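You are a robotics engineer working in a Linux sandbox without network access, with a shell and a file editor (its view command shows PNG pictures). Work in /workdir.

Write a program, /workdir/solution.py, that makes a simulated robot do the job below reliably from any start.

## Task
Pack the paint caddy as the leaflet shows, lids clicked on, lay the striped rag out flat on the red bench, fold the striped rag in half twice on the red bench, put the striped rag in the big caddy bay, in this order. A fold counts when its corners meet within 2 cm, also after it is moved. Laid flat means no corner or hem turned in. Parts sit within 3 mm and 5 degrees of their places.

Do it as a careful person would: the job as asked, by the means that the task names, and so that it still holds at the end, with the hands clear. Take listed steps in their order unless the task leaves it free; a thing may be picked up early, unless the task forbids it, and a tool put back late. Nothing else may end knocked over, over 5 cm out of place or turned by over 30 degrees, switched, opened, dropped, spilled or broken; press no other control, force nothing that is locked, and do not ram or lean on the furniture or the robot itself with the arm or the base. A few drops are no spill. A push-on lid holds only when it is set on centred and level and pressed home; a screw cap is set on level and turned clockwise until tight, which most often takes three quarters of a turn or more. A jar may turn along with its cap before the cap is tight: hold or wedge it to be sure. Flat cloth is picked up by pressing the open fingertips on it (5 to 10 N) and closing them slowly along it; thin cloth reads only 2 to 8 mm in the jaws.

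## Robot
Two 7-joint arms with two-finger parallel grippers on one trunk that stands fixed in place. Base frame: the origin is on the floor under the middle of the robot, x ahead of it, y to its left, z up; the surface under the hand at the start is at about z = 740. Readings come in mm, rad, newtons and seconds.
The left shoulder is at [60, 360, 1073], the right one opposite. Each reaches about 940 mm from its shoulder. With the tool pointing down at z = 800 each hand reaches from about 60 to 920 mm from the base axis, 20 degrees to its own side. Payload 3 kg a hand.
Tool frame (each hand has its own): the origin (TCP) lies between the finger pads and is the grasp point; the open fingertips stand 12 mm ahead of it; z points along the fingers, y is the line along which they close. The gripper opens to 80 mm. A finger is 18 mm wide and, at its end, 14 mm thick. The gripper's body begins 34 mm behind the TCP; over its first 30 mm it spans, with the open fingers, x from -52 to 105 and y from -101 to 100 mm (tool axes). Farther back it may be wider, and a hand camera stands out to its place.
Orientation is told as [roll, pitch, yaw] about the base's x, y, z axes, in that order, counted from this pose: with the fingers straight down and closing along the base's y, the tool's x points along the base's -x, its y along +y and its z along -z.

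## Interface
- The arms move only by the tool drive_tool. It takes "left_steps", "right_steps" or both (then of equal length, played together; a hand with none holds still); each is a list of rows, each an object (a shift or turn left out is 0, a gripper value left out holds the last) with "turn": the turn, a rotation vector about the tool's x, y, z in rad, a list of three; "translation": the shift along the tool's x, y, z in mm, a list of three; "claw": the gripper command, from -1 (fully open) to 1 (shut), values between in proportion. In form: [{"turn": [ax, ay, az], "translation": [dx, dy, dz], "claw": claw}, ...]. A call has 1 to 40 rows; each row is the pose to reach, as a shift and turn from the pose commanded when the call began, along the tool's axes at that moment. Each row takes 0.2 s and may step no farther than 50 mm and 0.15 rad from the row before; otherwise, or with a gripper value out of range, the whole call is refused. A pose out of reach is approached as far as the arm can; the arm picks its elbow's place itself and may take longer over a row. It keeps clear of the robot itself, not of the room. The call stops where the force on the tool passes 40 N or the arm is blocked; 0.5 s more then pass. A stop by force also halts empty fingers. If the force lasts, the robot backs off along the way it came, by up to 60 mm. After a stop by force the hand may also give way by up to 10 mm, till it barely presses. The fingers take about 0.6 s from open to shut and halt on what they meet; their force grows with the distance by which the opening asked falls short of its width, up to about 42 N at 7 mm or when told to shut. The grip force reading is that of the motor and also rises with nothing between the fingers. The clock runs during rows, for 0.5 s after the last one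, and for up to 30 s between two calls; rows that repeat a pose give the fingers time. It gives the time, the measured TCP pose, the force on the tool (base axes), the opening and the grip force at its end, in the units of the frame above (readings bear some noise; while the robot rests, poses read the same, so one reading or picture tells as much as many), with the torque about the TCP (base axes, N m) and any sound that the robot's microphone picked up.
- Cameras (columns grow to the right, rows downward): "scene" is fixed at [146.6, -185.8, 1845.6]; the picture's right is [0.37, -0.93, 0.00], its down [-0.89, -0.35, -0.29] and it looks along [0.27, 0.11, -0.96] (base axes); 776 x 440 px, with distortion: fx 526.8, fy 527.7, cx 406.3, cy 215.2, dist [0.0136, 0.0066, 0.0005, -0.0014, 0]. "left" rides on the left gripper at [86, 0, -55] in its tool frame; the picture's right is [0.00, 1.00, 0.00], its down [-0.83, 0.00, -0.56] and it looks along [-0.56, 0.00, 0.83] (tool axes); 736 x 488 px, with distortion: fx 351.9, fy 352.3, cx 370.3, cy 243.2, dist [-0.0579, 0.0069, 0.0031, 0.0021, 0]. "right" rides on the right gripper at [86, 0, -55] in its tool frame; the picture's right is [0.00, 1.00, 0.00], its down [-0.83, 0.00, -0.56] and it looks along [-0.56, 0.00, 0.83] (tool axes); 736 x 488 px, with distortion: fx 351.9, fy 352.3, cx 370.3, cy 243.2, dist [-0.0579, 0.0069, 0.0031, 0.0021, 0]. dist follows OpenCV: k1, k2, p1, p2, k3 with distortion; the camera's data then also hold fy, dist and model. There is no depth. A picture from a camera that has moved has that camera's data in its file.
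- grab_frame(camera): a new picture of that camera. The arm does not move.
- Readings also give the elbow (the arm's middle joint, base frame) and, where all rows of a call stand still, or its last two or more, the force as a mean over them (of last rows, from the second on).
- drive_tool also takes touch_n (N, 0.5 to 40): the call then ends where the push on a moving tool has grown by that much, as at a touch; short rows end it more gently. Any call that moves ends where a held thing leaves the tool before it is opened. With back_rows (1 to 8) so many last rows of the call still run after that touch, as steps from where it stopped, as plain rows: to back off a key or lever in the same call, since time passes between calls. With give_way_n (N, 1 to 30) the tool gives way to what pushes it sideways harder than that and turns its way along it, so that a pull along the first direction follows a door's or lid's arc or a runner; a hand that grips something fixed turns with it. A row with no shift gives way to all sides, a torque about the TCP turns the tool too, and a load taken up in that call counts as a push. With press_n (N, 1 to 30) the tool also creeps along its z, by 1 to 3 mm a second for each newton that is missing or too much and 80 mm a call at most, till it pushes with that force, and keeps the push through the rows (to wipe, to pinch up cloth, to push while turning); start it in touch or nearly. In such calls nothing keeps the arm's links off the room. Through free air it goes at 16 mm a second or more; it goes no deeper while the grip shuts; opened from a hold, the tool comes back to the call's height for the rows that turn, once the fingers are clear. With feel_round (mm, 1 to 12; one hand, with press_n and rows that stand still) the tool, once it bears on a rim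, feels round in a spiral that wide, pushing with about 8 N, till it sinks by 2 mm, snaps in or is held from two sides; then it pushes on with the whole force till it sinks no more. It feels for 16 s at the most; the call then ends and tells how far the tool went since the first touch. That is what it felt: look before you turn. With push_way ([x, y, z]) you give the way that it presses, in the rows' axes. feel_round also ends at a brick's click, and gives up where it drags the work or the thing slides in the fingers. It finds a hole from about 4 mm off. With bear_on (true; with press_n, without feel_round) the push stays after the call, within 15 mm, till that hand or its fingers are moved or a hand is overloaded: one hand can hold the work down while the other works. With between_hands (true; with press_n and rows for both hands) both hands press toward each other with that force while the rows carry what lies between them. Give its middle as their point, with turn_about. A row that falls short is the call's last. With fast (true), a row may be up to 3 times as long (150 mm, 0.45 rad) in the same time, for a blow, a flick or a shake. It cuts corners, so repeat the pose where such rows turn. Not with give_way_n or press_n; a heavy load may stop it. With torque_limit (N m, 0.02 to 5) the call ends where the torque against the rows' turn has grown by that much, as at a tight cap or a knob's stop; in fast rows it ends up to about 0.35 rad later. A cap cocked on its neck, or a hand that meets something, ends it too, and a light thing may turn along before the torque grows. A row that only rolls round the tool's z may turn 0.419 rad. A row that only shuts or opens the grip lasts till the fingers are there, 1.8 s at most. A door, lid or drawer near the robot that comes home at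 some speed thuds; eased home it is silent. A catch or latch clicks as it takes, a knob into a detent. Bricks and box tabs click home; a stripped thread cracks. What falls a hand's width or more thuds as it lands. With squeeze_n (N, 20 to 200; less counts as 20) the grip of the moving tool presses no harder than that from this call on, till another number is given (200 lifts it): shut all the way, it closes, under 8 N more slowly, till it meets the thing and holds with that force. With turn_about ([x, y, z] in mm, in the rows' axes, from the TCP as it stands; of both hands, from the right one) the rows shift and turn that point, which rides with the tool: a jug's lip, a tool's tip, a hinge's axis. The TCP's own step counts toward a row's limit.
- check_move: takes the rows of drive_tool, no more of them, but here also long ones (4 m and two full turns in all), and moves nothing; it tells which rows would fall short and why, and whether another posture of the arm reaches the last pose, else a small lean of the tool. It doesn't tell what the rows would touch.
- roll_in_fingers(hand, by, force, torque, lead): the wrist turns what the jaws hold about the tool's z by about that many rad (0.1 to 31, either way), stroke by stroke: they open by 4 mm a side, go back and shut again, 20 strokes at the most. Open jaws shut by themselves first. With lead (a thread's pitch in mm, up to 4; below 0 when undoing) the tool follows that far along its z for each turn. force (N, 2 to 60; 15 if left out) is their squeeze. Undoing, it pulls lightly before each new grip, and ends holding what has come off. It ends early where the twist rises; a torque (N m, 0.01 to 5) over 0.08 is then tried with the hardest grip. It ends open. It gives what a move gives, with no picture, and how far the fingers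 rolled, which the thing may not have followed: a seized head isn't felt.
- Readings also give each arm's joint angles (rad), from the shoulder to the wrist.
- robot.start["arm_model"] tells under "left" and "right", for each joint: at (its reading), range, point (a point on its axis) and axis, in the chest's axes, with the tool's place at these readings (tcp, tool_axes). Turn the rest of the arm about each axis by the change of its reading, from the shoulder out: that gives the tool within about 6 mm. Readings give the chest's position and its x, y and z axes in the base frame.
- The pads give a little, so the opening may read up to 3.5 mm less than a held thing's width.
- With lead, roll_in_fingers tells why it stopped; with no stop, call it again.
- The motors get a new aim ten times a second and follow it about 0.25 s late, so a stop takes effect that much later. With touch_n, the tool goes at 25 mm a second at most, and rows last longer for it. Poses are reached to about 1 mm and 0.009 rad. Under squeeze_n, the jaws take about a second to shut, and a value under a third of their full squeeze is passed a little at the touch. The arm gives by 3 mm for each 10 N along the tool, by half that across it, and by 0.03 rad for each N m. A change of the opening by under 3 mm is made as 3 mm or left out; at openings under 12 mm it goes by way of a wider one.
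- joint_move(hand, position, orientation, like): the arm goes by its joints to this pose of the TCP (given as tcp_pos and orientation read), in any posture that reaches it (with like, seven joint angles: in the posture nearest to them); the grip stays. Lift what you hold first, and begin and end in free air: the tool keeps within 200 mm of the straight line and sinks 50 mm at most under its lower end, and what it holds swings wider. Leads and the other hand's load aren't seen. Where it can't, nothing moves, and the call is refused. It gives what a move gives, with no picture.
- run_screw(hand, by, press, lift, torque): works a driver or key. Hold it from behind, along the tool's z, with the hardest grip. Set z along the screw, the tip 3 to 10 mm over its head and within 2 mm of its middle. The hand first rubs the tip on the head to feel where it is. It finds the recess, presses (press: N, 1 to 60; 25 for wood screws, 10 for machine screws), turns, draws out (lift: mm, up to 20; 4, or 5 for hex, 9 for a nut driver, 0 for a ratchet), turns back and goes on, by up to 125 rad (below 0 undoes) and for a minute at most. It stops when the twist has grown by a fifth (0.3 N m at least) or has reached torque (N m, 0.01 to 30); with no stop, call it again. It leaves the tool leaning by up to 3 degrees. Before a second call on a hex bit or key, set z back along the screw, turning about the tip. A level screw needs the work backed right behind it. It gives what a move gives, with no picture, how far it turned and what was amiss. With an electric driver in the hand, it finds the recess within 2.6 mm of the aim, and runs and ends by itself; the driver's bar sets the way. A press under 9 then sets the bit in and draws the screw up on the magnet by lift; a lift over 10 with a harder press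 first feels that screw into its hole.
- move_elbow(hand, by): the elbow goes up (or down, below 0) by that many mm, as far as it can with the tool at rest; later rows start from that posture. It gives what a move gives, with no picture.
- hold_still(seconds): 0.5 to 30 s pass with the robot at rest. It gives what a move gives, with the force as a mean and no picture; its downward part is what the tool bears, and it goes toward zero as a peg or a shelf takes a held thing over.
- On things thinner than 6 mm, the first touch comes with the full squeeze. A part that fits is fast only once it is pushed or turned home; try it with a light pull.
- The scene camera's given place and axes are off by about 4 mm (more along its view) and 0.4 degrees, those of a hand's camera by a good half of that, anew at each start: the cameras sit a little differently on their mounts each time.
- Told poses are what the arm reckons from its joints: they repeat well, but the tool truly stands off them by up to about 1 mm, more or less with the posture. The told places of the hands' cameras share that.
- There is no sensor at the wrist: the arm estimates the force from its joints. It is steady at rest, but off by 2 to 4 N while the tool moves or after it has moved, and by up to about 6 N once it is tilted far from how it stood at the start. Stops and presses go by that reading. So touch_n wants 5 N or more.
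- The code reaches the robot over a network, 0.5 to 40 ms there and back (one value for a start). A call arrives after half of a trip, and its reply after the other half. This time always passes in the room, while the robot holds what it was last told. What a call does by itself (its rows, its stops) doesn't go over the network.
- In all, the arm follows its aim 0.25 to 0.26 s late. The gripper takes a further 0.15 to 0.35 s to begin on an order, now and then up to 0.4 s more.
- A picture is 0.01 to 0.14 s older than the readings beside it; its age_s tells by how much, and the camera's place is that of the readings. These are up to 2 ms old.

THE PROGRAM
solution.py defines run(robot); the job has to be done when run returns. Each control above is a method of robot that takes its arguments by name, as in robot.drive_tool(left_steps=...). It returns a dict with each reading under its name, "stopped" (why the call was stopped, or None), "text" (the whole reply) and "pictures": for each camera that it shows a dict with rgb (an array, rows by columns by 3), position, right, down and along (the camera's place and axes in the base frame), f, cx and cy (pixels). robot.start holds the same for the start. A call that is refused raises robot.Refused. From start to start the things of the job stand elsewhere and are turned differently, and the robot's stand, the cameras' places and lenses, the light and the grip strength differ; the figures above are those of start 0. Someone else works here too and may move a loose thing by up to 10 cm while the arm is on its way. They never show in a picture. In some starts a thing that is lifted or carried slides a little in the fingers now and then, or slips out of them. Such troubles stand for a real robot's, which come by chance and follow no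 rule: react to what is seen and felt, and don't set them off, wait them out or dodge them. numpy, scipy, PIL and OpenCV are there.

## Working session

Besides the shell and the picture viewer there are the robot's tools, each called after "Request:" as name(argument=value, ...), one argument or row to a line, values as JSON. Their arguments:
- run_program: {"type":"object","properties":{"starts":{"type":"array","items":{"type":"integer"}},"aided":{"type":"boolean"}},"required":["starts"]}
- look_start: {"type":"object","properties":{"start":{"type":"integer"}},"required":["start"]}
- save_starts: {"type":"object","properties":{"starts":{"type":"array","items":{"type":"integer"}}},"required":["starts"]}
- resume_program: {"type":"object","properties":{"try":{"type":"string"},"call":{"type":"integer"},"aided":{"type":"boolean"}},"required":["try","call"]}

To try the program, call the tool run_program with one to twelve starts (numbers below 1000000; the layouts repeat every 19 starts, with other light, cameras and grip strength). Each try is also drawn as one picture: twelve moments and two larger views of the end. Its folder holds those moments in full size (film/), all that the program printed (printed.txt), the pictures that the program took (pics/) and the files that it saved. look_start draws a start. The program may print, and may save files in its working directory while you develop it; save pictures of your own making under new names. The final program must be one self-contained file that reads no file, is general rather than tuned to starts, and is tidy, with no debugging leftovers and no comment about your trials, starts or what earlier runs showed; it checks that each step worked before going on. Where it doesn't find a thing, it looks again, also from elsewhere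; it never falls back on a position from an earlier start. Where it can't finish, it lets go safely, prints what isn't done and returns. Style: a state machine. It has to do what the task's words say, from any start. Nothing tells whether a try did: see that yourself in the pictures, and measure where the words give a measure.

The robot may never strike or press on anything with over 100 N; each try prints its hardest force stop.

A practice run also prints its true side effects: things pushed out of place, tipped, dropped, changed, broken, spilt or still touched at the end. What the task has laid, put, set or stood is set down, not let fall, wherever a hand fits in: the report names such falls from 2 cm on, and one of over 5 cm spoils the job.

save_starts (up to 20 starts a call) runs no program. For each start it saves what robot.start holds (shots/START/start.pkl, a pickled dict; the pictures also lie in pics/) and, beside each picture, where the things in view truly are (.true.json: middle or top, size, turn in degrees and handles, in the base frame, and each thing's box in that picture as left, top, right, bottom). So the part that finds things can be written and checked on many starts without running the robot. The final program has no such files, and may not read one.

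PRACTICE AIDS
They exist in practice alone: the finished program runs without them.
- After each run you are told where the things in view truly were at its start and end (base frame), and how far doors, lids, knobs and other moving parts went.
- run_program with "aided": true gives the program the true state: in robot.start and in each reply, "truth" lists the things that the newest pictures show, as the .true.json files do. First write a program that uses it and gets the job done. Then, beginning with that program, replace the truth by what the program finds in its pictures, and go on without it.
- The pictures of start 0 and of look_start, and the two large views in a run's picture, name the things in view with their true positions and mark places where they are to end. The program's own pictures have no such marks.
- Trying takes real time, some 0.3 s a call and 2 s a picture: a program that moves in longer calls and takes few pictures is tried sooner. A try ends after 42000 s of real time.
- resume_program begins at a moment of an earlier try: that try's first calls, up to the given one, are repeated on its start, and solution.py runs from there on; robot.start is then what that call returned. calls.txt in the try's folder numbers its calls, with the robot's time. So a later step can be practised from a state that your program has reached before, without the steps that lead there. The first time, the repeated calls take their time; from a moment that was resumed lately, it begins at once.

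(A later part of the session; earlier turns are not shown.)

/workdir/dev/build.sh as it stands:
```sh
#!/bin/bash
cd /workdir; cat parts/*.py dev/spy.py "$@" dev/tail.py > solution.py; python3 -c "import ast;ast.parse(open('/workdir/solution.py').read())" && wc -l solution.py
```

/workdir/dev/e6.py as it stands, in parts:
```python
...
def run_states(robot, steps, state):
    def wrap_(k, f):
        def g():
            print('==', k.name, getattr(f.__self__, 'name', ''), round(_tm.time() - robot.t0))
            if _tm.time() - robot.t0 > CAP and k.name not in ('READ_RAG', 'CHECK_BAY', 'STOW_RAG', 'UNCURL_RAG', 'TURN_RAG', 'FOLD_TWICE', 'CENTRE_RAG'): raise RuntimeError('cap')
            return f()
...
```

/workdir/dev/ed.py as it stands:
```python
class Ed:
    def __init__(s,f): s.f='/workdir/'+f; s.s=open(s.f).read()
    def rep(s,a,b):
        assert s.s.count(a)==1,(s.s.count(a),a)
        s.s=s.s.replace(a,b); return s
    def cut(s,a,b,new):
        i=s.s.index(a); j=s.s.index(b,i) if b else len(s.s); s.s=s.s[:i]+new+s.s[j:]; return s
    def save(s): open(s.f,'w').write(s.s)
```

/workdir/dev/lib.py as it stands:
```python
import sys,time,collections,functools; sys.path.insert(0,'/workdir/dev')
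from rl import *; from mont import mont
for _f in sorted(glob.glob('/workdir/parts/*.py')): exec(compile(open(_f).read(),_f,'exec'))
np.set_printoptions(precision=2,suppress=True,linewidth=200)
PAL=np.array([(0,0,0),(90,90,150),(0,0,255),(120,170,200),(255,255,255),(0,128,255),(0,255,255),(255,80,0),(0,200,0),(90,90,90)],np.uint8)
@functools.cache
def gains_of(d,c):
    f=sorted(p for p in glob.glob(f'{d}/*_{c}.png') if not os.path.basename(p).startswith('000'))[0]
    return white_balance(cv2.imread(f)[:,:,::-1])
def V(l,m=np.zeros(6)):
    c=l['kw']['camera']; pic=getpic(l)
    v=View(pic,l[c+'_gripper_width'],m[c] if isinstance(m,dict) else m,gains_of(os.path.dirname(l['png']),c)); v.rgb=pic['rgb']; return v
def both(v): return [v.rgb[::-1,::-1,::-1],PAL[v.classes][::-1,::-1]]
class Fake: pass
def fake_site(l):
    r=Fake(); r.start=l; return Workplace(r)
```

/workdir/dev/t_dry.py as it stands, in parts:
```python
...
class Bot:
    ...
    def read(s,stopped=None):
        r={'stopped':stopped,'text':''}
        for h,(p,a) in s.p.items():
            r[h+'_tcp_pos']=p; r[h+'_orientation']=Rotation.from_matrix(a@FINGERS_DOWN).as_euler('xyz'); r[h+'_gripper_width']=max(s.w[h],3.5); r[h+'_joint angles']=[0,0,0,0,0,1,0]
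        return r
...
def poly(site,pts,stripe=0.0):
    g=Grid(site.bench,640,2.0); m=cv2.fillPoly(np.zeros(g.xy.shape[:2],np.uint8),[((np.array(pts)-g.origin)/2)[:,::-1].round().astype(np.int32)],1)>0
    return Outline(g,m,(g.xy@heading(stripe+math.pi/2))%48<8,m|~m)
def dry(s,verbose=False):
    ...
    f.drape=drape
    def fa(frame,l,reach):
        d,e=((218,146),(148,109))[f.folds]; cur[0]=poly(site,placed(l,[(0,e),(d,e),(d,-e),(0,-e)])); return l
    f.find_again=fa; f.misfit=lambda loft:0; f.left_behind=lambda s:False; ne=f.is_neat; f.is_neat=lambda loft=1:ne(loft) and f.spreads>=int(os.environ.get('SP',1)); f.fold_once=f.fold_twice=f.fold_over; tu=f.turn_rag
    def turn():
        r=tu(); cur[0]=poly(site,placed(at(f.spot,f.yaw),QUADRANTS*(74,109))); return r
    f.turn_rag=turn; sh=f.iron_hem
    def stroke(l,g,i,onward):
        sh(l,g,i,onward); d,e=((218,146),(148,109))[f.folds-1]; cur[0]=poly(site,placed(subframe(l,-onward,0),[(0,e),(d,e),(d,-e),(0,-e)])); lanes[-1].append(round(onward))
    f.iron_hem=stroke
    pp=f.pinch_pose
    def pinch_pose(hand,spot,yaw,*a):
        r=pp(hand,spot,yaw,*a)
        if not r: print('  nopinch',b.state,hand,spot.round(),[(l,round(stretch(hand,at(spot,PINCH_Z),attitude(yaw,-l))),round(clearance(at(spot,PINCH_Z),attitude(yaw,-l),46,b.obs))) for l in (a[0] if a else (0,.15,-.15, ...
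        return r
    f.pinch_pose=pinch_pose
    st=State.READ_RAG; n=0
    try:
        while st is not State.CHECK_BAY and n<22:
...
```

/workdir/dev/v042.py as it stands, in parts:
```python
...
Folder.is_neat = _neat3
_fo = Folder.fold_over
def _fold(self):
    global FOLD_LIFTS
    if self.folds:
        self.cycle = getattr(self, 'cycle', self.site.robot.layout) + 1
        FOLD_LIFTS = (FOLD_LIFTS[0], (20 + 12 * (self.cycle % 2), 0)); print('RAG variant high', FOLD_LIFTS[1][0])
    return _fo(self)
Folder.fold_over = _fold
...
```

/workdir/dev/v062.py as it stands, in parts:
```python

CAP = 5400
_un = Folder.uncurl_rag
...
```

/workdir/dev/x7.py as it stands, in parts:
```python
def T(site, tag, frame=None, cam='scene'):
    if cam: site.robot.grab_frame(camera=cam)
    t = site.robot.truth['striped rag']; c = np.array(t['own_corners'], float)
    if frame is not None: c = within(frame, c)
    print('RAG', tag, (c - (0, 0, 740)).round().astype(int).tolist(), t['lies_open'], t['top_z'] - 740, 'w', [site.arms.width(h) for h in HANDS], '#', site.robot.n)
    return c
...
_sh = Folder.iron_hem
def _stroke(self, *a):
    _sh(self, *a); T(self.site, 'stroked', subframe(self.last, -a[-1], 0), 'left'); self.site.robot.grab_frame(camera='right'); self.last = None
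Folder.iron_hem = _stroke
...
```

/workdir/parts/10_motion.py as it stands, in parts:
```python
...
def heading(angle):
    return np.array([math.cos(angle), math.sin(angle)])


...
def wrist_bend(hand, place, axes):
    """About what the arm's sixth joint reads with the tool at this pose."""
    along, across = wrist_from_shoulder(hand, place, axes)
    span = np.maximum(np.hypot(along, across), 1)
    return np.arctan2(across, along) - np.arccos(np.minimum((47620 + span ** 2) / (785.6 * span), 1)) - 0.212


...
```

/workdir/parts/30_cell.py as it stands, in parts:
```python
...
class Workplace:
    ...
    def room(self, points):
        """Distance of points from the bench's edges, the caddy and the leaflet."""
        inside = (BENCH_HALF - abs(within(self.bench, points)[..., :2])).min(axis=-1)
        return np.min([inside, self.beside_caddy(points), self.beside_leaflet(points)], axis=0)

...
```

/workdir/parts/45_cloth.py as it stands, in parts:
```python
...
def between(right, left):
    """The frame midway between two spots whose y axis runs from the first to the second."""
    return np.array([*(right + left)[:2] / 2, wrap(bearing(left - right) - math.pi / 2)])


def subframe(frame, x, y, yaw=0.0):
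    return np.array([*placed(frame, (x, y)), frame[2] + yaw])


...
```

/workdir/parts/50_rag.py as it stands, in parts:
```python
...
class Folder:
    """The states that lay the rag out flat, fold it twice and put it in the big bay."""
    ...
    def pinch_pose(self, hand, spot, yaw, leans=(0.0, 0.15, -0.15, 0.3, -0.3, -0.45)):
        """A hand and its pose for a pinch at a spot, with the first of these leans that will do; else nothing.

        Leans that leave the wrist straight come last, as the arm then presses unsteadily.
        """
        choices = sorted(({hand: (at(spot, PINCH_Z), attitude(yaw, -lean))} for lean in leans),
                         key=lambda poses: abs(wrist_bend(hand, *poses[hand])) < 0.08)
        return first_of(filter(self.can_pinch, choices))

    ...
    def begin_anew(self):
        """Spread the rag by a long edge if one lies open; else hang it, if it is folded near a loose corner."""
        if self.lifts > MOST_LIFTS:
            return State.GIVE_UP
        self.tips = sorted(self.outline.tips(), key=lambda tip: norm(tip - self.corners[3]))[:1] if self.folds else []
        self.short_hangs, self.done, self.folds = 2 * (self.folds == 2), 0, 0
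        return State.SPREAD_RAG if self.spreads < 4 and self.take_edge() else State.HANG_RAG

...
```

```bash
cd /workdir && python3 - <<'E'
import sys; sys.path.insert(0,'/workdir/dev')
from ed import Ed
e=Ed('parts/50_rag.py')
e.rep("key=lambda poses: abs(wrist_bend(hand, *poses[hand])) < 0.08)","key=lambda poses: wrist_bend(hand, *poses[hand]) < 0.13)")
e.save()
e=Ed('dev/t_dry.py')
e.rep('''    def stroke(l,g,i,onward):
        sh(l,g,i,onward); d,e''','''    def stroke(p,o,onward=0.0):
        sh(p,o,onward)
        if not f.folds: lanes[-1].append('i'); return
        l=last[0]; d,e''')
e.rep("d,e=((218,146),(148,109))[f.folds]; cur[0]","last[:]=[l]; d,e=((218,146),(148,109))[f.folds]; cur[0]")
e.rep("    def fa(frame,l,reach):","    last=[]\n    def fa(frame,l,reach):")
e.rep("    f.iron_hem=stroke\n","""    f.iron_hem=stroke; dw=f.draw_rag
    def draw():
        c=f.corners; t=between(c[0],c[3]); r=dw(); m=np.clip(site.room(c[[0,3]]).min()-2,10,35); cur[0]=poly(site,c-m*heading(t[2]),t[2]); lanes[-1].append(f'draw{f.folds}:{m:.0f}'); return r
    f.draw_rag=draw
""")
e.save()
E
cd dev; (time SP=3 K="((1,-1),)" python3 t_dry.py 0 1 2 3 4 5 6 7 8 9 > /tmp/d1.txt 2>&1) 2>&1 | grep real & (SP=3 K="((1,-1),)" python3 t_dry.py 10 11 12 13 14 15 16 17 18 > /tmp/d2.txt 2>&1); wait; cat /tmp/d1.txt /tmp/d2.txt | cut -c1-260
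```

```text
real	6m13.525s
1 0 [570. -75.] 22 347 [[55,605,-6,-1,'i'],[245,575,-6,1,'i'],[245,575,-6,1,'i',0,0]] 
1 1 [620. -25.] 22 348 [[195,525,-6,1,'i'],[195,525,-6,1,'i'],[195,525,-6,1,'i',0,0]] 
1 2 [620.  25.] 22 347 [[-55,595,-6,-1,'i'],[-55,595,-6,-1,'i'],[-55,595,-6,-1,'i',0,0]] 
1 3 [670. -75.] 22 349 [[155,555,-6,1,'i'],[155,555,-6,1,'i'],[155,555,-6,1,'i',0,0]] 
1 4 [720. -75.] 22 346 [[-95,595,-6,-1,'i'],[-95,595,-6,-1,'i'],[-95,595,-6,-1,'i',0,0]] 
1 5 [720. -25.] 22 348 [[135,455,-6,1,'i'],[135,455,-6,1,'i'],[135,455,-6,1,'i',0,0]] 
1 6 [670.  75.] 22 349 [[-95,555,-6,-1,'i'],[125,485,-6,1,'i'],[125,485,-6,1,'i',65,0]] 
1 7 [720.  25.] 22 350 [[125,435,-6,1,'i'],[-105,555,-6,-1,'i'],[125,435,-6,1,'i',5,0]] 
1 8 [770.  75.] 22 349 [[-135,475,-6,-1,'i'],[-135,475,-6,-1,'i'],[-135,475,-6,-1,'i',81,0]] 
1 9 [670. -75.] 22 349 [[165,515,-6,1,'i'],[-45,595,-6,-1,'i'],[-45,595,-6,-1,'i',0,0]] 
1 10 [620. -25.] 22 347 [[-15,585,-6,-1,'i'],[-15,585,-6,-1,'i'],[-15,585,-6,-1,'i',0,0]] 
1 11 [620. -75.] 22 349 [[195,585,-6,1,'i'],[195,585,-6,1,'i'],[195,585,-6,1,'i',0,0]] SPREAD_/r/hit=1
1 12 [ 670. -125.] 22 346 [[-45,615,-6,-1,'i'],[-45,615,-6,-1,'i'],[-45,615,-6,-1,'i',0,0]] 
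1 13 [720.  75.] 22 352 [[-135,575,-6,-1,'i'],[-105,535,-6,-1,'i'],[-105,535,-6,-1,'i',61,0]] 
1 14 [670. -75.] 22 347 [[-45,595,-6,-1,'i'],[-45,595,-6,-1,'i'],[-45,595,-6,-1,'i',0,0]] 
1 15 [770.  75.] 22 352 [[-125,485,-6,-1,'i'],[-125,485,-6,-1,'i'],[-125,485,-6,-1,'i',81,0]] 
1 16 [ 720. -125.] 22 346 [[-85,605,-6,-1,'i'],[-85,605,-6,-1,'i'],[-85,605,-6,-1,'i',0,0]] 
1 17 [720. -25.] 22 349 [[-95,595,-6,-1,'i'],[-105,595,-6,-1,'i'],[-105,585,-6,-1,'i',0,0]] 
1 18 [620. -25.] 22 347 [[-25,605,-6,-1,'i'],[-25,605,-6,-1,'i'],[-25,605,-6,-1,'i',0,0]] FOLD_TW/r/hit=1
```

```bash
cd /workdir && python3 - <<'E'
import sys; sys.path.insert(0,'/workdir/dev')
from ed import Ed
e=Ed('dev/x7.py')
e.rep("""    _sh(self, *a); T(self.site, 'stroked', subframe(self.last, -a[-1], 0), 'left'); self.site.robot.grab_frame(camera='right'); self.last = None""",
"""    _sh(self, *a); T(self.site, 'stroked', subframe(self.last, -a[-1], 0) if len(a) == 3 else None, 'left'); self.last = None""")
e.save()
s=open('dev/v062.py').read().replace('CAP = 5400','CAP = 3000')
s+='''
_fo = Folder.fold_over
def _fold(self):
    if self.site.caddy[0] < 590: return self.begin_anew()
    return _fo(self)
Folder.fold_over = _fold
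'''
open('dev/v063.py','w').write(s)
E
sed -i "s/'FOLD_TWICE', 'CENTRE_RAG')/'FOLD_TWICE', 'CENTRE_RAG', 'DRAW_RAG', 'SMOOTH_RAG')/" dev/e6.py
dev/build.sh dev/e6.py dev/x7.py dev/v063.py; for d in data/062_start*; do echo $d $(grep -E "^real" $d/printed.txt) $(grep -E "^  #.* t=" $d/printed.txt | tail -1 | cut -c1-22) $(grep -o "lifts [0-9]*" $d/printed.txt | tail -1); done
```

```text
2767 solution.py
data/062_start211 real 5579 #927 t=1507.1 r=21.9 lifts 24
data/062_start213 real 5761 #996 t=1555.1 r=3.2 lifts 24
data/062_start214 real 5451 #1012 t=1615.6 r=2.4 lifts 23
data/062_start216 real 5405 #900 t=1453.1 r=3.7 lifts 21
data/062_start217 real 5596 #1003 t=1656.2 r=24. lifts 27
data/062_start218 real 5470 #946 t=1564.8 r=20.6 lifts 28
data/062_start219 real 5510 #950 t=1556.0 r=16.6 lifts 25
data/062_start220 real 5420 #908 t=1543.1 r=2.6 lifts 28
data/062_start222 real 5288 #952 t=1497.5 r=2.0 lifts 24
data/062_start223 real 5501 #921 t=1518.0 r=20.2 lifts 31
data/062_start224 real 5434 #986 t=1569.6 r=24.8 lifts 23
data/062_start225 real 5628 #1007 t=1543.3 r=3.2 lifts 24
```

Request:
run_program(
  starts=[228,229,231,234,236,237,238,239,240,241,245,255],
  aided=true,
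)

```text
start 228: the program ran to its end; ended at 1009 s after 626 calls; force stops 2, the hardest at 57 N; side effects: none; picture: runs/063_start228/film.png
truly, at the start (base frame, mm): green sample pot middle [530.0, 365.0, 771.0], turned 177.0 degrees; blue sample pot middle [410.0, 213.0, 771.0], turned 136.0 degrees; yellow sample pot middle [537.0, 228.0, 771.0], turned -88.0 degrees; orange sample pot middle [442.0, 364.0, 771.0], turned -26.0 degrees; sash brush middle [500.0, -127.0, 748.0], turned 77.0 degrees; green pot lid middle [286.0, 138.0, 747.0], turned -69.0 degrees; blue pot lid middle [383.0, -31.0, 747.0], turned -178.0 degrees; yellow pot lid middle [326.0, 266.0, 747.0], turned -95.0 degrees; orange pot lid middle [244.0, -14.0, 747.0], turned 51.0 degrees; striped rag middle [531.0, 46.0, 756.0], its own corners [[411.0, 56.0, 741.0], [492.0, 109.0, 742.0], [686.0, 87.0, 741.0], [578.0, -31.0, 777.0]], 23% lying open; red bench top [570.0, -75.0, 740.0], turned -90.0 degrees; big caddy bay top [415.0, -281.0, 746.0], turned -90.0 degrees; leaflet middle [774.0, -325.0, 873.0], turned -88.0 degrees; paint caddy middle [415.0, -350.0, 758.0], turned -90.0 degrees
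truly, at the end (base frame, mm): green sample pot middle [314.0, -424.0, 777.0], turned 53.0 degrees; blue sample pot middle [381.0, -423.0, 777.0], turned 136.0 degrees; yellow sample pot middle [449.0, -423.0, 777.0], turned -87.0 degrees; orange sample pot middle [517.0, -424.0, 777.0], turned -24.0 degrees; sash brush middle [415.0, -488.0, 768.0], turned -89.0 degrees; green pot lid middle [314.0, -424.0, 806.0], turned -69.0 degrees; blue pot lid middle [381.0, -423.0, 806.0], turned 126.0 degrees; yellow pot lid middle [449.0, -423.0, 806.0], turned -95.0 degrees; orange pot lid middle [517.0, -424.0, 806.0], turned 51.0 degrees; striped rag middle [418.0, 398.0, 755.0], its own corners [[396.0, 338.0, 744.0], [404.0, 460.0, 742.0], [443.0, 215.0, 764.0], [501.0, 338.0, 754.0]], 21% lying open; red bench top [570.0, -75.0, 740.0], turned -90.0 degrees; big caddy bay top [415.0, -280.0, 746.0], turned -90.0 degrees

start 229: the program ran to its end; ended at 911 s after 542 calls; force stops 0; side effects: pc rag is still touched; picture: runs/063_start229/film.png
truly, at the start (base frame, mm): green sample pot middle [631.0, 400.0, 771.0], turned -92.0 degrees; blue sample pot middle [524.0, 255.0, 771.0], turned -157.0 degrees; yellow sample pot middle [427.0, 444.0, 771.0], turned 98.0 degrees; orange sample pot middle [537.0, 433.0, 771.0], turned 160.0 degrees; sash brush middle [528.0, -28.0, 748.0], turned -82.0 degrees; green pot lid middle [311.0, 297.0, 747.0], turned -93.0 degrees; blue pot lid middle [353.0, 16.0, 747.0], turned 166.0 degrees; yellow pot lid middle [422.0, 313.0, 747.0], turned 36.0 degrees; orange pot lid middle [395.0, 158.0, 747.0], turned 141.0 degrees; striped rag middle [640.0, 79.0, 759.0], its own corners [[523.0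, 75.0, 741.0], [598.0, 146.0, 741.0], [760.0, 135.0, 741.0], [674.0, -33.0, 741.0]], 25% lying open; red bench top [620.0, -25.0, 740.0], turned -90.0 degrees; big caddy bay top [465.0, -231.0, 746.0], turned -90.0 degrees; leaflet middle [794.0, -333.0, 873.0], turned -100.0 degrees; paint caddy middle [465.0, -300.0, 758.0], turned -90.0 degrees
truly, at the end (base frame, mm): blue sample pot middle [432.0, -372.0, 777.0], turned -156.0 degrees; yellow sample pot middle [499.0, -372.0, 777.0], turned 98.0 degrees; orange sample pot middle [566.0, -373.0, 777.0], turned 163.0 degrees; sash brush middle [464.0, -437.0, 768.0], turned -90.0 degrees; green pot lid middle [363.0, -371.0, 806.0], turned -82.0 degrees; blue pot lid middle [432.0, -372.0, 806.0], turned 167.0 degrees; yellow pot lid middle [499.0, -372.0, 806.0], turned 35.0 degrees; orange pot lid middle [566.0, -373.0, 806.0], turned 143.0 degrees; striped rag middle [430.0, 290.0, 753.0], its own corners [[365.0, 49.0, 765.0], [489.0, 211.0, 743.0], [480.0, 497.0, 767.0], [468.0, 337.0, 752.0]], 40% lying open; red bench top [620.0, -25.0, 740.0], turned -90.0 degrees; big caddy bay top [466.0, -229.0, 746.0], turned -91.0 degrees

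start 231: the program ran to its end; ended at 1005 s after 630 calls; force stops 0; side effects: pc rag is still touched; picture: runs/063_start231/film.png
truly, at the start (base frame, mm): green sample pot middle [781.0, 149.0, 771.0], turned 31.0 degrees; blue sample pot middle [662.0, 273.0, 771.0], turned 81.0 degrees; yellow sample pot middle [461.0, 351.0, 771.0], turned 9.0 degrees; orange sample pot middle [683.0, 396.0, 771.0], turned 23.0 degrees; sash brush middle [480.0, -120.0, 748.0], turned -95.0 degrees; green pot lid middle [471.0, 227.0, 747.0], turned -72.0 degrees; blue pot lid middle [413.0, 7.0, 747.0], turned 142.0 degrees; yellow pot lid middle [369.0, 367.0, 747.0], turned -109.0 degrees; orange pot lid middle [376.0, 132.0, 747.0], turned -89.0 degrees; striped rag middle [654.0, 35.0, 754.0], its own corners [[534.0, 38.0, 741.0], [630.0, 97.0, 741.0], [784.0, 94.0, 741.0], [808.0, -44.0, 745.0]], 28% lying open; red bench top [670.0, -75.0, 740.0], turned -90.0 degrees; big caddy bay top [515.0, -281.0, 746.0], turned -90.0 degrees; paint caddy middle [515.0, -350.0, 758.0], turned -90.0 degrees; leaflet middle [845.0, -353.0, 873.0], turned -98.0 degrees
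truly, at the end (base frame, mm): blue sample pot middle [481.0, -424.0, 777.0], turned 79.0 degrees; yellow sample pot middle [550.0, -424.0, 777.0], turned 11.0 degrees; orange sample pot middle [618.0, -424.0, 777.0], turned 23.0 degrees; sash brush middle [514.0, -487.0, 768.0], turned -90.0 degrees; green pot lid middle [414.0, -424.0, 806.0], turned -73.0 degrees; blue pot lid middle [481.0, -424.0, 806.0], turned 142.0 degrees; yellow pot lid middle [550.0, -424.0, 806.0], turned -105.0 degrees; orange pot lid middle [618.0, -424.0, 806.0], turned -88.0 degrees; striped rag middle [523.0, 225.0, 748.0], its own corners [[544.0, 365.0, 756.0], [660.0, 335.0, 741.0], [407.0, 20.0, 743.0], [621.0, 92.0, 751.0]], 42% lying open; red bench top [670.0, -75.0, 740.0], turned -90.0 degrees; big caddy bay top [515.0, -281.0, 746.0], turned -90.0 degrees; paint caddy middle [515.0, -350.0, 758.0], turned -90.0 degrees

start 234: the program ran to its end; ended at 1092 s after 710 calls; force stops 0; side effects: none; picture: runs/063_start234/film.png
truly, at the start (base frame, mm): green sample pot middle [560.0, 497.0, 771.0], turned -17.0 degrees; blue sample pot middle [487.0, 310.0, 771.0], turned 176.0 degrees; yellow sample pot middle [392.0, 546.0, 771.0], turned 97.0 degrees; orange sample pot middle [431.0, 393.0, 771.0], turned 54.0 degrees; sash brush middle [586.0, 67.0, 748.0], turned 97.0 degrees; green pot lid middle [648.0, 397.0, 747.0], turned 72.0 degrees; blue pot lid middle [378.0, 99.0, 747.0], turned -68.0 degrees; yellow pot lid middle [523.0, 396.0, 747.0], turned -10.0 degrees; orange pot lid middle [427.0, 216.0, 747.0], turned -110.0 degrees; striped rag middle [631.0, 196.0, 756.0], its own corners [[511.0, 206.0, 741.0], [592.0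, 259.0, 742.0], [786.0, 237.0, 741.0], [678.0, 119.0, 777.0]], 23% lying open; red bench top [670.0, 75.0, 740.0], turned -90.0 degrees; big caddy bay top [515.0, -131.0, 746.0], turned -90.0 degrees; paint caddy middle [515.0, -200.0, 758.0], turned -90.0 degrees; leaflet middle [803.0, -259.0, 873.0], turned -82.0 degrees
truly, at the end (base frame, mm): green sample pot middle [413.0, -273.0, 777.0], turned -16.0 degrees; blue sample pot middle [481.0, -272.0, 777.0], turned 175.0 degrees; yellow sample pot middle [550.0, -274.0, 777.0], turned 98.0 degrees; orange sample pot middle [619.0, -274.0, 777.0], turned 55.0 degrees; sash brush middle [516.0, -338.0, 768.0], turned -90.0 degrees; green pot lid middle [413.0, -273.0, 806.0], turned 71.0 degrees; blue pot lid middle [481.0, -272.0, 806.0], turned -69.0 degrees; yellow pot lid middle [550.0, -274.0, 806.0], turned -6.0 degrees; orange pot lid middle [619.0, -274.0, 806.0], turned -110.0 degrees; striped rag middle [517.0, 304.0, 741.0], its own corners [[643.0, 73.0, 748.0], [352.0, 101.0, 742.0], [392.0, 537.0, 741.0], [684.0, 504.0, 741.0]], 100% lying open; red bench top [670.0, 75.0, 740.0], turned -90.0 degrees; big caddy bay top [515.0, -130.0, 746.0], turned -90.0 degrees; paint caddy middle [515.0, -199.0, 758.0], turned -90.0 degrees; leaflet middle [803.0, -259.0, 873.0], turned -82.0 degrees

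start 236: the program ran to its end; ended at 996 s after 614 calls; force stops 1, the hardest at 40 N; side effects: none; picture: runs/063_start236/film.png
truly, at the start (base frame, mm): green sample pot middle [544.0, 562.0, 771.0], turned 48.0 degrees; blue sample pot middle [455.0, 542.0, 771.0], turned -68.0 degrees; yellow sample pot middle [770.0, 431.0, 771.0], turned -11.0 degrees; orange sample pot middle [783.0, 341.0, 771.0], turned 138.0 degrees; sash brush middle [666.0, 72.0, 748.0], turned 72.0 degrees; green pot lid middle [476.0, 427.0, 747.0], turned -121.0 degrees; blue pot lid middle [467.0, 184.0, 747.0], turned -8.0 degrees; yellow pot lid middle [575.0, 430.0, 747.0], turned -164.0 degrees; orange pot lid middle [565.0, 198.0, 747.0], turned -96.0 degrees; striped rag middle [731.0, 196.0, 756.0], its own corners [[611.0, 206.0, 741.0], [693.0, 259.0, 742.0], [886.0, 237.0, 741.0], [778.0, 119.0, 777.0]], 23% lying open; red bench top [770.0, 75.0, 740.0], turned -90.0 degrees; big caddy bay top [615.0, -131.0, 746.0], turned -90.0 degrees; paint caddy middle [615.0, -200.0, 758.0], turned -90.0 degrees
truly, at the end (base frame, mm): green sample pot middle [513.0, -273.0, 777.0], turned 48.0 degrees; blue sample pot middle [581.0, -273.0, 777.0], turned -68.0 degrees; yellow sample pot middle [650.0, -274.0, 777.0], turned -12.0 degrees; orange sample pot middle [718.0, -273.0, 777.0], turned 171.0 degrees; sash brush middle [615.0, -336.0, 768.0], turned -92.0 degrees; green pot lid middle [513.0, -273.0, 806.0], turned -121.0 degrees; blue pot lid middle [581.0, -273.0, 806.0], turned -8.0 degrees; yellow pot lid middle [650.0, -274.0, 806.0], turned -164.0 degrees; orange pot lid middle [718.0, -273.0, 806.0], turned -119.0 degrees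; striped rag middle [493.0, 213.0, 744.0], its own corners [[432.0, 325.0, 744.0], [430.0, 319.0, 742.0], [432.0, 317.0, 741.0], [439.0, 325.0, 747.0]], 26% lying open; red bench top [770.0, 75.0, 740.0], turned -90.0 degrees; big caddy bay top [615.0, -130.0, 746.0], turned -90.0 degrees; paint caddy middle [615.0, -199.0, 758.0], turned -90.0 degrees

start 237: the program ran to its end; ended at 892 s after 547 calls; force stops 0; side effects: none; picture: runs/063_start237/film.png
truly, at the start (base frame, mm): green sample pot middle [479.0, 191.0, 771.0], turned -9.0 degrees; blue sample pot middle [604.0, 316.0, 771.0], turned -62.0 degrees; yellow sample pot middle [380.0, 408.0, 771.0], turned -61.0 degrees; orange sample pot middle [456.0, 80.0, 771.0], turned 76.0 degrees; sash brush middle [486.0, -114.0, 748.0], turned -90.0 degrees; green pot lid middle [582.0, 219.0, 747.0], turned -164.0 degrees; blue pot lid middle [461.0, -21.0, 747.0], turned -41.0 degrees; yellow pot lid middle [524.0, 443.0, 747.0], turned -158.0 degrees; orange pot lid middle [459.0, 313.0, 747.0], turned 36.0 degrees; striped rag middle [631.0, 46.0, 756.0], its own corners [[511.0, 56.0, 741.0], [593.0, 109.0, 742.0], [786.0, 87.0, 741.0], [678.0, -31.0, 777.0]], 23% lying open; red bench top [670.0, -75.0, 740.0], turned -90.0 degrees; big caddy bay top [515.0, -281.0, 746.0], turned -90.0 degrees; paint caddy middle [515.0, -350.0, 758.0], turned -90.0 degrees; leaflet middle [778.0, -428.0, 873.0], turned -91.0 degrees
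truly, at the end (base frame, mm): green sample pot middle [412.0, -424.0, 777.0], turned -10.0 degrees; blue sample pot middle [481.0, -421.0, 777.0], turned -61.0 degrees; yellow sample pot middle [549.0, -423.0, 777.0], turned -60.0 degrees; orange sample pot middle [617.0, -424.0, 777.0], turned 76.0 degrees; sash brush middle [515.0, -486.0, 768.0], turned -90.0 degrees; green pot lid middle [412.0, -424.0, 806.0], turned -176.0 degrees; blue pot lid middle [481.0, -421.0, 806.0], turned -40.0 degrees; yellow pot lid middle [549.0, -423.0, 806.0], turned -158.0 degrees; orange pot lid middle [617.0, -424.0, 806.0], turned 36.0 degrees; striped rag middle [599.0, 231.0, 742.0], its own corners [[465.0, 454.0, 751.0], [745.0, 439.0, 754.0], [729.0, 10.0, 741.0], [442.0, 21.0, 741.0]], 99% lying open; red bench top [670.0, -75.0, 740.0], turned -90.0 degrees; big caddy bay top [515.0, -279.0, 746.0], turned -90.0 degrees; paint caddy middle [515.0, -348.0, 758.0], turned -90.0 degrees; leaflet middle [778.0, -428.0, 873.0], turned -91.0 degrees

start 238: the program ran to its end; ended at 1082 s after 723 calls; force stops 0; side effects: none; picture: runs/063_start238/film.png
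truly, at the start (base frame, mm): green sample pot middle [347.0, 362.0, 771.0], turned -130.0 degrees; blue sample pot middle [376.0, 481.0, 771.0], turned 117.0 degrees; yellow sample pot middle [636.0, 238.0, 771.0], turned 118.0 degrees; orange sample pot middle [482.0, 472.0, 771.0], turned 11.0 degrees; sash brush middle [406.0, -22.0, 748.0], turned 115.0 degrees; green pot lid middle [337.0, 269.0, 747.0], turned -8.0 degrees; blue pot lid middle [379.0, 97.0, 747.0], turned 55.0 degrees; yellow pot lid middle [503.0, 225.0, 747.0], turned 122.0 degrees; orange pot lid middle [356.0, 186.0, 747.0], turned -83.0 degrees; striped rag middle [581.0, 96.0, 756.0], its own corners [[461.0, 106.0, 741.0], [542.0, 159.0, 742.0], [736.0, 137.0, 741.0], [628.0, 19.0, 777.0]], 23% lying open; red bench top [620.0, -25.0, 740.0], turned -90.0 degrees; big caddy bay top [465.0, -231.0, 746.0], turned -90.0 degrees; paint caddy middle [465.0, -300.0, 758.0], turned -90.0 degrees; leaflet middle [755.0, -344.0, 873.0], turned -90.0 degrees
truly, at the end (base frame, mm): green sample pot middle [362.0, -372.0, 777.0], turned -121.0 degrees; blue sample pot middle [431.0, -372.0, 777.0], turned 118.0 degrees; yellow sample pot middle [499.0, -372.0, 777.0], turned 117.0 degrees; orange sample pot middle [566.0, -373.0, 777.0], turned 11.0 degrees; sash brush middle [467.0, -436.0, 768.0], turned -90.0 degrees; green pot lid middle [362.0, -372.0, 806.0], turned 115.0 degrees; blue pot lid middle [431.0, -372.0, 806.0], turned 78.0 degrees; yellow pot lid middle [499.0, -372.0, 806.0], turned 177.0 degrees; orange pot lid middle [566.0, -373.0, 806.0], turned -83.0 degrees; striped rag middle [548.0, 244.0, 742.0], its own corners [[421.0, 473.0, 743.0], [708.0, 446.0, 741.0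], [675.0, 16.0, 741.0], [386.0, 46.0, 752.0]], 99% lying open; red bench top [620.0, -25.0, 740.0], turned -90.0 degrees; big caddy bay top [465.0, -229.0, 746.0], turned -90.0 degrees; leaflet middle [755.0, -344.0, 873.0], turned -90.0 degrees; paint caddy middle [465.0, -298.0, 758.0], turned -90.0 degrees

start 239: the program ran to its end; ended at 1064 s after 692 calls; force stops 0; side effects: pc rag is still touched; picture: runs/063_start239/film.png
truly, at the start (base frame, mm): green sample pot middle [474.0, 282.0, 771.0], turned 70.0 degrees; blue sample pot middle [694.0, 164.0, 771.0], turned 98.0 degrees; yellow sample pot middle [354.0, 274.0, 771.0], turned 61.0 degrees; orange sample pot middle [591.0, 254.0, 771.0], turned -137.0 degrees; sash brush middle [383.0, -32.0, 748.0], turned 179.0 degrees; green pot lid middle [384.0, 176.0, 747.0], turned 130.0 degrees; blue pot lid middle [295.0, 27.0, 747.0], turned 126.0 degrees; yellow pot lid middle [479.0, 426.0, 747.0], turned 64.0 degrees; orange pot lid middle [539.0, -80.0, 747.0], turned -43.0 degrees; striped rag middle [581.0, 46.0, 756.0], its own corners [[461.0, 56.0, 741.0], [542.0, 109.0, 742.0], [736.0, 87.0, 741.0], [628.0, -31.0, 777.0]], 23% lying open; red bench top [620.0, -75.0, 740.0], turned -90.0 degrees; big caddy bay top [465.0, -281.0, 746.0], turned -90.0 degrees; leaflet middle [806.0, -305.0, 873.0], turned -104.0 degrees; paint caddy middle [465.0, -350.0, 758.0], turned -90.0 degrees
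truly, at the end (base frame, mm): striped rag middle [569.0, 241.0, 742.0], its own corners [[431.0, 32.0, 752.0], [672.0, 49.0, 741.0], [728.0, 450.0, 741.0], [469.0, 459.0, 742.0]], 94% lying open

start 240: the program ran to its end; ended at 1081 s after 679 calls; force stops 0; side effects: pc rag is still touched; picture: runs/063_start240/film.png
truly, at the start (base frame, mm): green sample pot middle [500.0, 158.0, 771.0], turned -104.0 degrees; blue sample pot middle [618.0, 233.0, 771.0], turned 66.0 degrees; yellow sample pot middle [598.0, 116.0, 771.0], turned -61.0 degrees; orange sample pot middle [497.0, 266.0, 771.0], turned -168.0 degrees; sash brush middle [562.0, -145.0, 748.0], turned -86.0 degrees; green pot lid middle [463.0, 66.0, 747.0], turned -178.0 degrees; blue pot lid middle [382.0, -3.0, 747.0], turned -178.0 degrees; yellow pot lid middle [382.0, 168.0, 747.0], turned -109.0 degrees; orange pot lid middle [391.0, 294.0, 747.0], turned -88.0 degrees; striped rag middle [616.0, -42.0, 755.0], its own corners [[494.0, -19.0, 741.0], [579.0, 28.0, 741.0], [743.0, 23.0, 741.0], [742.0, -171.0, 741.0]], 29% lying open; red bench top [670.0, -125.0, 740.0], turned -90.0 degrees; big caddy bay top [515.0, -331.0, 746.0], turned -90.0 degrees; paint caddy middle [515.0, -400.0, 758.0], turned -90.0 degrees; leaflet middle [852.0, -313.0, 873.0], turned -94.0 degrees
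truly, at the end (base frame, mm): green sample pot middle [412.0, -474.0, 777.0], turned -104.0 degrees; blue sample pot middle [481.0, -473.0, 777.0], turned 65.0 degrees; yellow sample pot middle [550.0, -475.0, 777.0], turned -59.0 degrees; orange sample pot middle [618.0, -474.0, 777.0], turned -168.0 degrees; sash brush middle [517.0, -537.0, 768.0], turned -90.0 degrees; green pot lid middle [412.0, -474.0, 806.0], turned -156.0 degrees; blue pot lid middle [481.0, -473.0, 806.0], turned -179.0 degrees; yellow pot lid middle [550.0, -475.0, 806.0], turned -108.0 degrees; orange pot lid middle [618.0, -474.0, 806.0], turned -88.0 degrees; striped rag middle [521.0, 162.0, 750.0], its own corners [[613.0, 13.0, 748.0], [389.0, -37.0, 766.0], [675.0, 233.0, 757.0], [495.0, 389.0, 741.0]], 51% lying open; red bench top [670.0, -125.0, 740.0], turned -90.0 degrees; big caddy bay top [515.0, -330.0, 746.0], turned -90.0 degrees; paint caddy middle [515.0, -399.0, 758.0], turned -90.0 degrees

start 241: the program ran to its end; ended at 1007 s after 613 calls; force stops 0; side effects: pc rag is still touched; picture: runs/063_start241/film.png
truly, at the start (base frame, mm): green sample pot middle [775.0, 391.0, 771.0], turned 17.0 degrees; blue sample pot middle [520.0, 524.0, 771.0], turned 135.0 degrees; yellow sample pot middle [657.0, 419.0, 771.0], turned -13.0 degrees; orange sample pot middle [700.0, 303.0, 771.0], turned 152.0 degrees; sash brush middle [585.0, 47.0, 748.0], turned -76.0 degrees; green pot lid middle [552.0, 333.0, 747.0], turned -31.0 degrees; blue pot lid middle [496.0, 207.0, 747.0], turned 54.0 degrees; yellow pot lid middle [434.0, 363.0, 747.0], turned 84.0 degrees; orange pot lid middle [407.0, 240.0, 747.0], turned -81.0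 degrees; striped rag middle [669.0, 177.0, 761.0], its own corners [[555.0, 180.0, 741.0], [632.0, 237.0, 741.0], [818.0, 232.0, 741.0], [674.0, 68.0, 755.0]], 24% lying open; red bench top [720.0, 75.0, 740.0], turned -90.0 degrees; big caddy bay top [565.0, -131.0, 746.0], turned -90.0 degrees; leaflet middle [878.0, -270.0, 873.0], turned -73.0 degrees; paint caddy middle [565.0, -200.0, 758.0], turned -90.0 degrees
truly, at the end (base frame, mm): green sample pot middle [464.0, -273.0, 777.0], turned 16.0 degrees; blue sample pot middle [530.0, -272.0, 777.0], turned 136.0 degrees; yellow sample pot middle [598.0, -273.0, 777.0], turned -9.0 degrees; orange sample pot middle [668.0, -273.0, 777.0], turned 152.0 degrees; sash brush middle [566.0, -337.0, 768.0], turned -90.0 degrees; green pot lid middle [464.0, -273.0, 806.0], turned -31.0 degrees; blue pot lid middle [530.0, -272.0, 806.0], turned 55.0 degrees; yellow pot lid middle [598.0, -273.0, 806.0], turned 82.0 degrees; orange pot lid middle [668.0, -273.0, 806.0], turned -81.0 degrees; striped rag middle [467.0, 259.0, 746.0], its own corners [[578.0, 385.0, 757.0], [400.0, 497.0, 763.0], [618.0, 134.0, 741.0], [390.0, 21.0, 753.0]], 54% lying open; red bench top [720.0, 75.0, 740.0], turned -90.0 degrees; big caddy bay top [565.0, -130.0, 746.0], turned -90.0 degrees; paint caddy middle [565.0, -199.0, 758.0], turned -90.0 degrees

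start 245: the program ran to its end; ended at 1097 s after 721 calls; force stops 0; side effects: pc rag is still touched; picture: runs/063_start245/film.png
truly, at the start (base frame, mm): green sample pot middle [748.0, 242.0, 771.0], turned 158.0 degrees; blue sample pot middle [475.0, 402.0, 771.0], turned 145.0 degrees; yellow sample pot middle [527.0, 277.0, 771.0], turned 54.0 degrees; orange sample pot middle [660.0, 217.0, 771.0], turned 18.0 degrees; sash brush middle [602.0, -63.0, 748.0], turned -92.0 degrees; green pot lid middle [400.0, 292.0, 747.0], turned -88.0 degrees; blue pot lid middle [457.0, 79.0, 747.0], turned 70.0 degrees; yellow pot lid middle [645.0, 404.0, 747.0], turned 23.0 degrees; orange pot lid middle [478.0, 188.0, 747.0], turned 1.0 degrees; striped rag middle [679.0, 84.0, 759.0], its own corners [[565.0, 83.0, 741.0], [657.0, 145.0, 743.0], [843.0, 122.0, 741.0], [709.0, -20.0, 741.0]], 26% lying open; red bench top [720.0, -25.0, 740.0], turned -90.0 degrees; big caddy bay top [565.0, -231.0, 746.0], turned -90.0 degrees; paint caddy middle [565.0, -300.0, 758.0], turned -90.0 degrees; leaflet middle [867.0, -251.0, 873.0], turned -87.0 degrees
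truly, at the end (base frame, mm): green sample pot middle [462.0, -374.0, 777.0], turned 159.0 degrees; blue sample pot middle [531.0, -373.0, 777.0], turned 146.0 degrees; yellow sample pot middle [598.0, -374.0, 777.0], turned 54.0 degrees; orange sample pot middle [669.0, -374.0, 777.0], turned 102.0 degrees; sash brush middle [564.0, -438.0, 768.0], turned -90.0 degrees; green pot lid middle [462.0, -374.0, 806.0], turned -81.0 degrees; blue pot lid middle [531.0, -373.0, 806.0], turned 76.0 degrees; yellow pot lid middle [598.0, -374.0, 806.0], turned 33.0 degrees; orange pot lid middle [669.0, -374.0, 806.0], turned 1.0 degrees; striped rag middle [572.0, 269.0, 753.0], its own corners [[542.0, 166.0, 741.0], [602.0, 15.0, 744.0], [554.0, 363.0, 744.0], [575.0, 504.0, 785.0]], 59% lying open; red bench top [720.0, -25.0, 740.0], turned -90.0 degrees; big caddy bay top [565.0, -230.0, 746.0], turned -90.0 degrees

start 255: the program ran to its end; ended at 1179 s after 784 calls; force stops 0; side effects: pc rag is still touched; picture: runs/063_start255/film.png
truly, at the start (base frame, mm): green sample pot middle [544.0, 562.0, 771.0], turned 48.0 degrees; blue sample pot middle [455.0, 542.0, 771.0], turned -68.0 degrees; yellow sample pot middle [769.0, 431.0, 771.0], turned -11.0 degrees; orange sample pot middle [783.0, 342.0, 771.0], turned 138.0 degrees; sash brush middle [666.0, 72.0, 748.0], turned 72.0 degrees; green pot lid middle [476.0, 427.0, 747.0], turned -121.0 degrees; blue pot lid middle [467.0, 184.0, 747.0], turned -8.0 degrees; yellow pot lid middle [574.0, 430.0, 747.0], turned -164.0 degrees; orange pot lid middle [565.0, 198.0, 747.0], turned -96.0 degrees; striped rag middle [731.0, 196.0, 756.0], its own corners [[611.0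, 206.0, 741.0], [692.0, 259.0, 742.0], [886.0, 237.0, 741.0], [778.0, 119.0, 777.0]], 23% lying open; red bench top [770.0, 75.0, 740.0], turned -90.0 degrees; big caddy bay top [615.0, -131.0, 746.0], turned -90.0 degrees; paint caddy middle [615.0, -200.0, 758.0], turned -90.0 degrees
truly, at the end (base frame, mm): green sample pot middle [514.0, -274.0, 777.0], turned 50.0 degrees; blue sample pot middle [581.0, -272.0, 777.0], turned -146.0 degrees; yellow sample pot middle [649.0, -273.0, 777.0], turned -11.0 degrees; orange sample pot middle [717.0, -273.0, 777.0], turned 146.0 degrees; sash brush middle [615.0, -338.0, 768.0], turned -90.0 degrees; green pot lid middle [514.0, -274.0, 806.0], turned -121.0 degrees; blue pot lid middle [581.0, -272.0, 806.0], turned -9.0 degrees; yellow pot lid middle [649.0, -273.0, 806.0], turned -164.0 degrees; orange pot lid middle [717.0, -273.0, 806.0], turned -97.0 degrees; striped rag middle [617.0, 348.0, 751.0], its own corners [[618.0, 590.0, 791.0], [590.0, 403.0, 746.0], [635.0, 93.0, 741.0], [638.0, 336.0, 741.0]], 42% lying open; red bench top [770.0, 75.0, 740.0], turned -90.0 degrees; big caddy bay top [615.0, -130.0, 746.0], turned -90.0 degrees
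```

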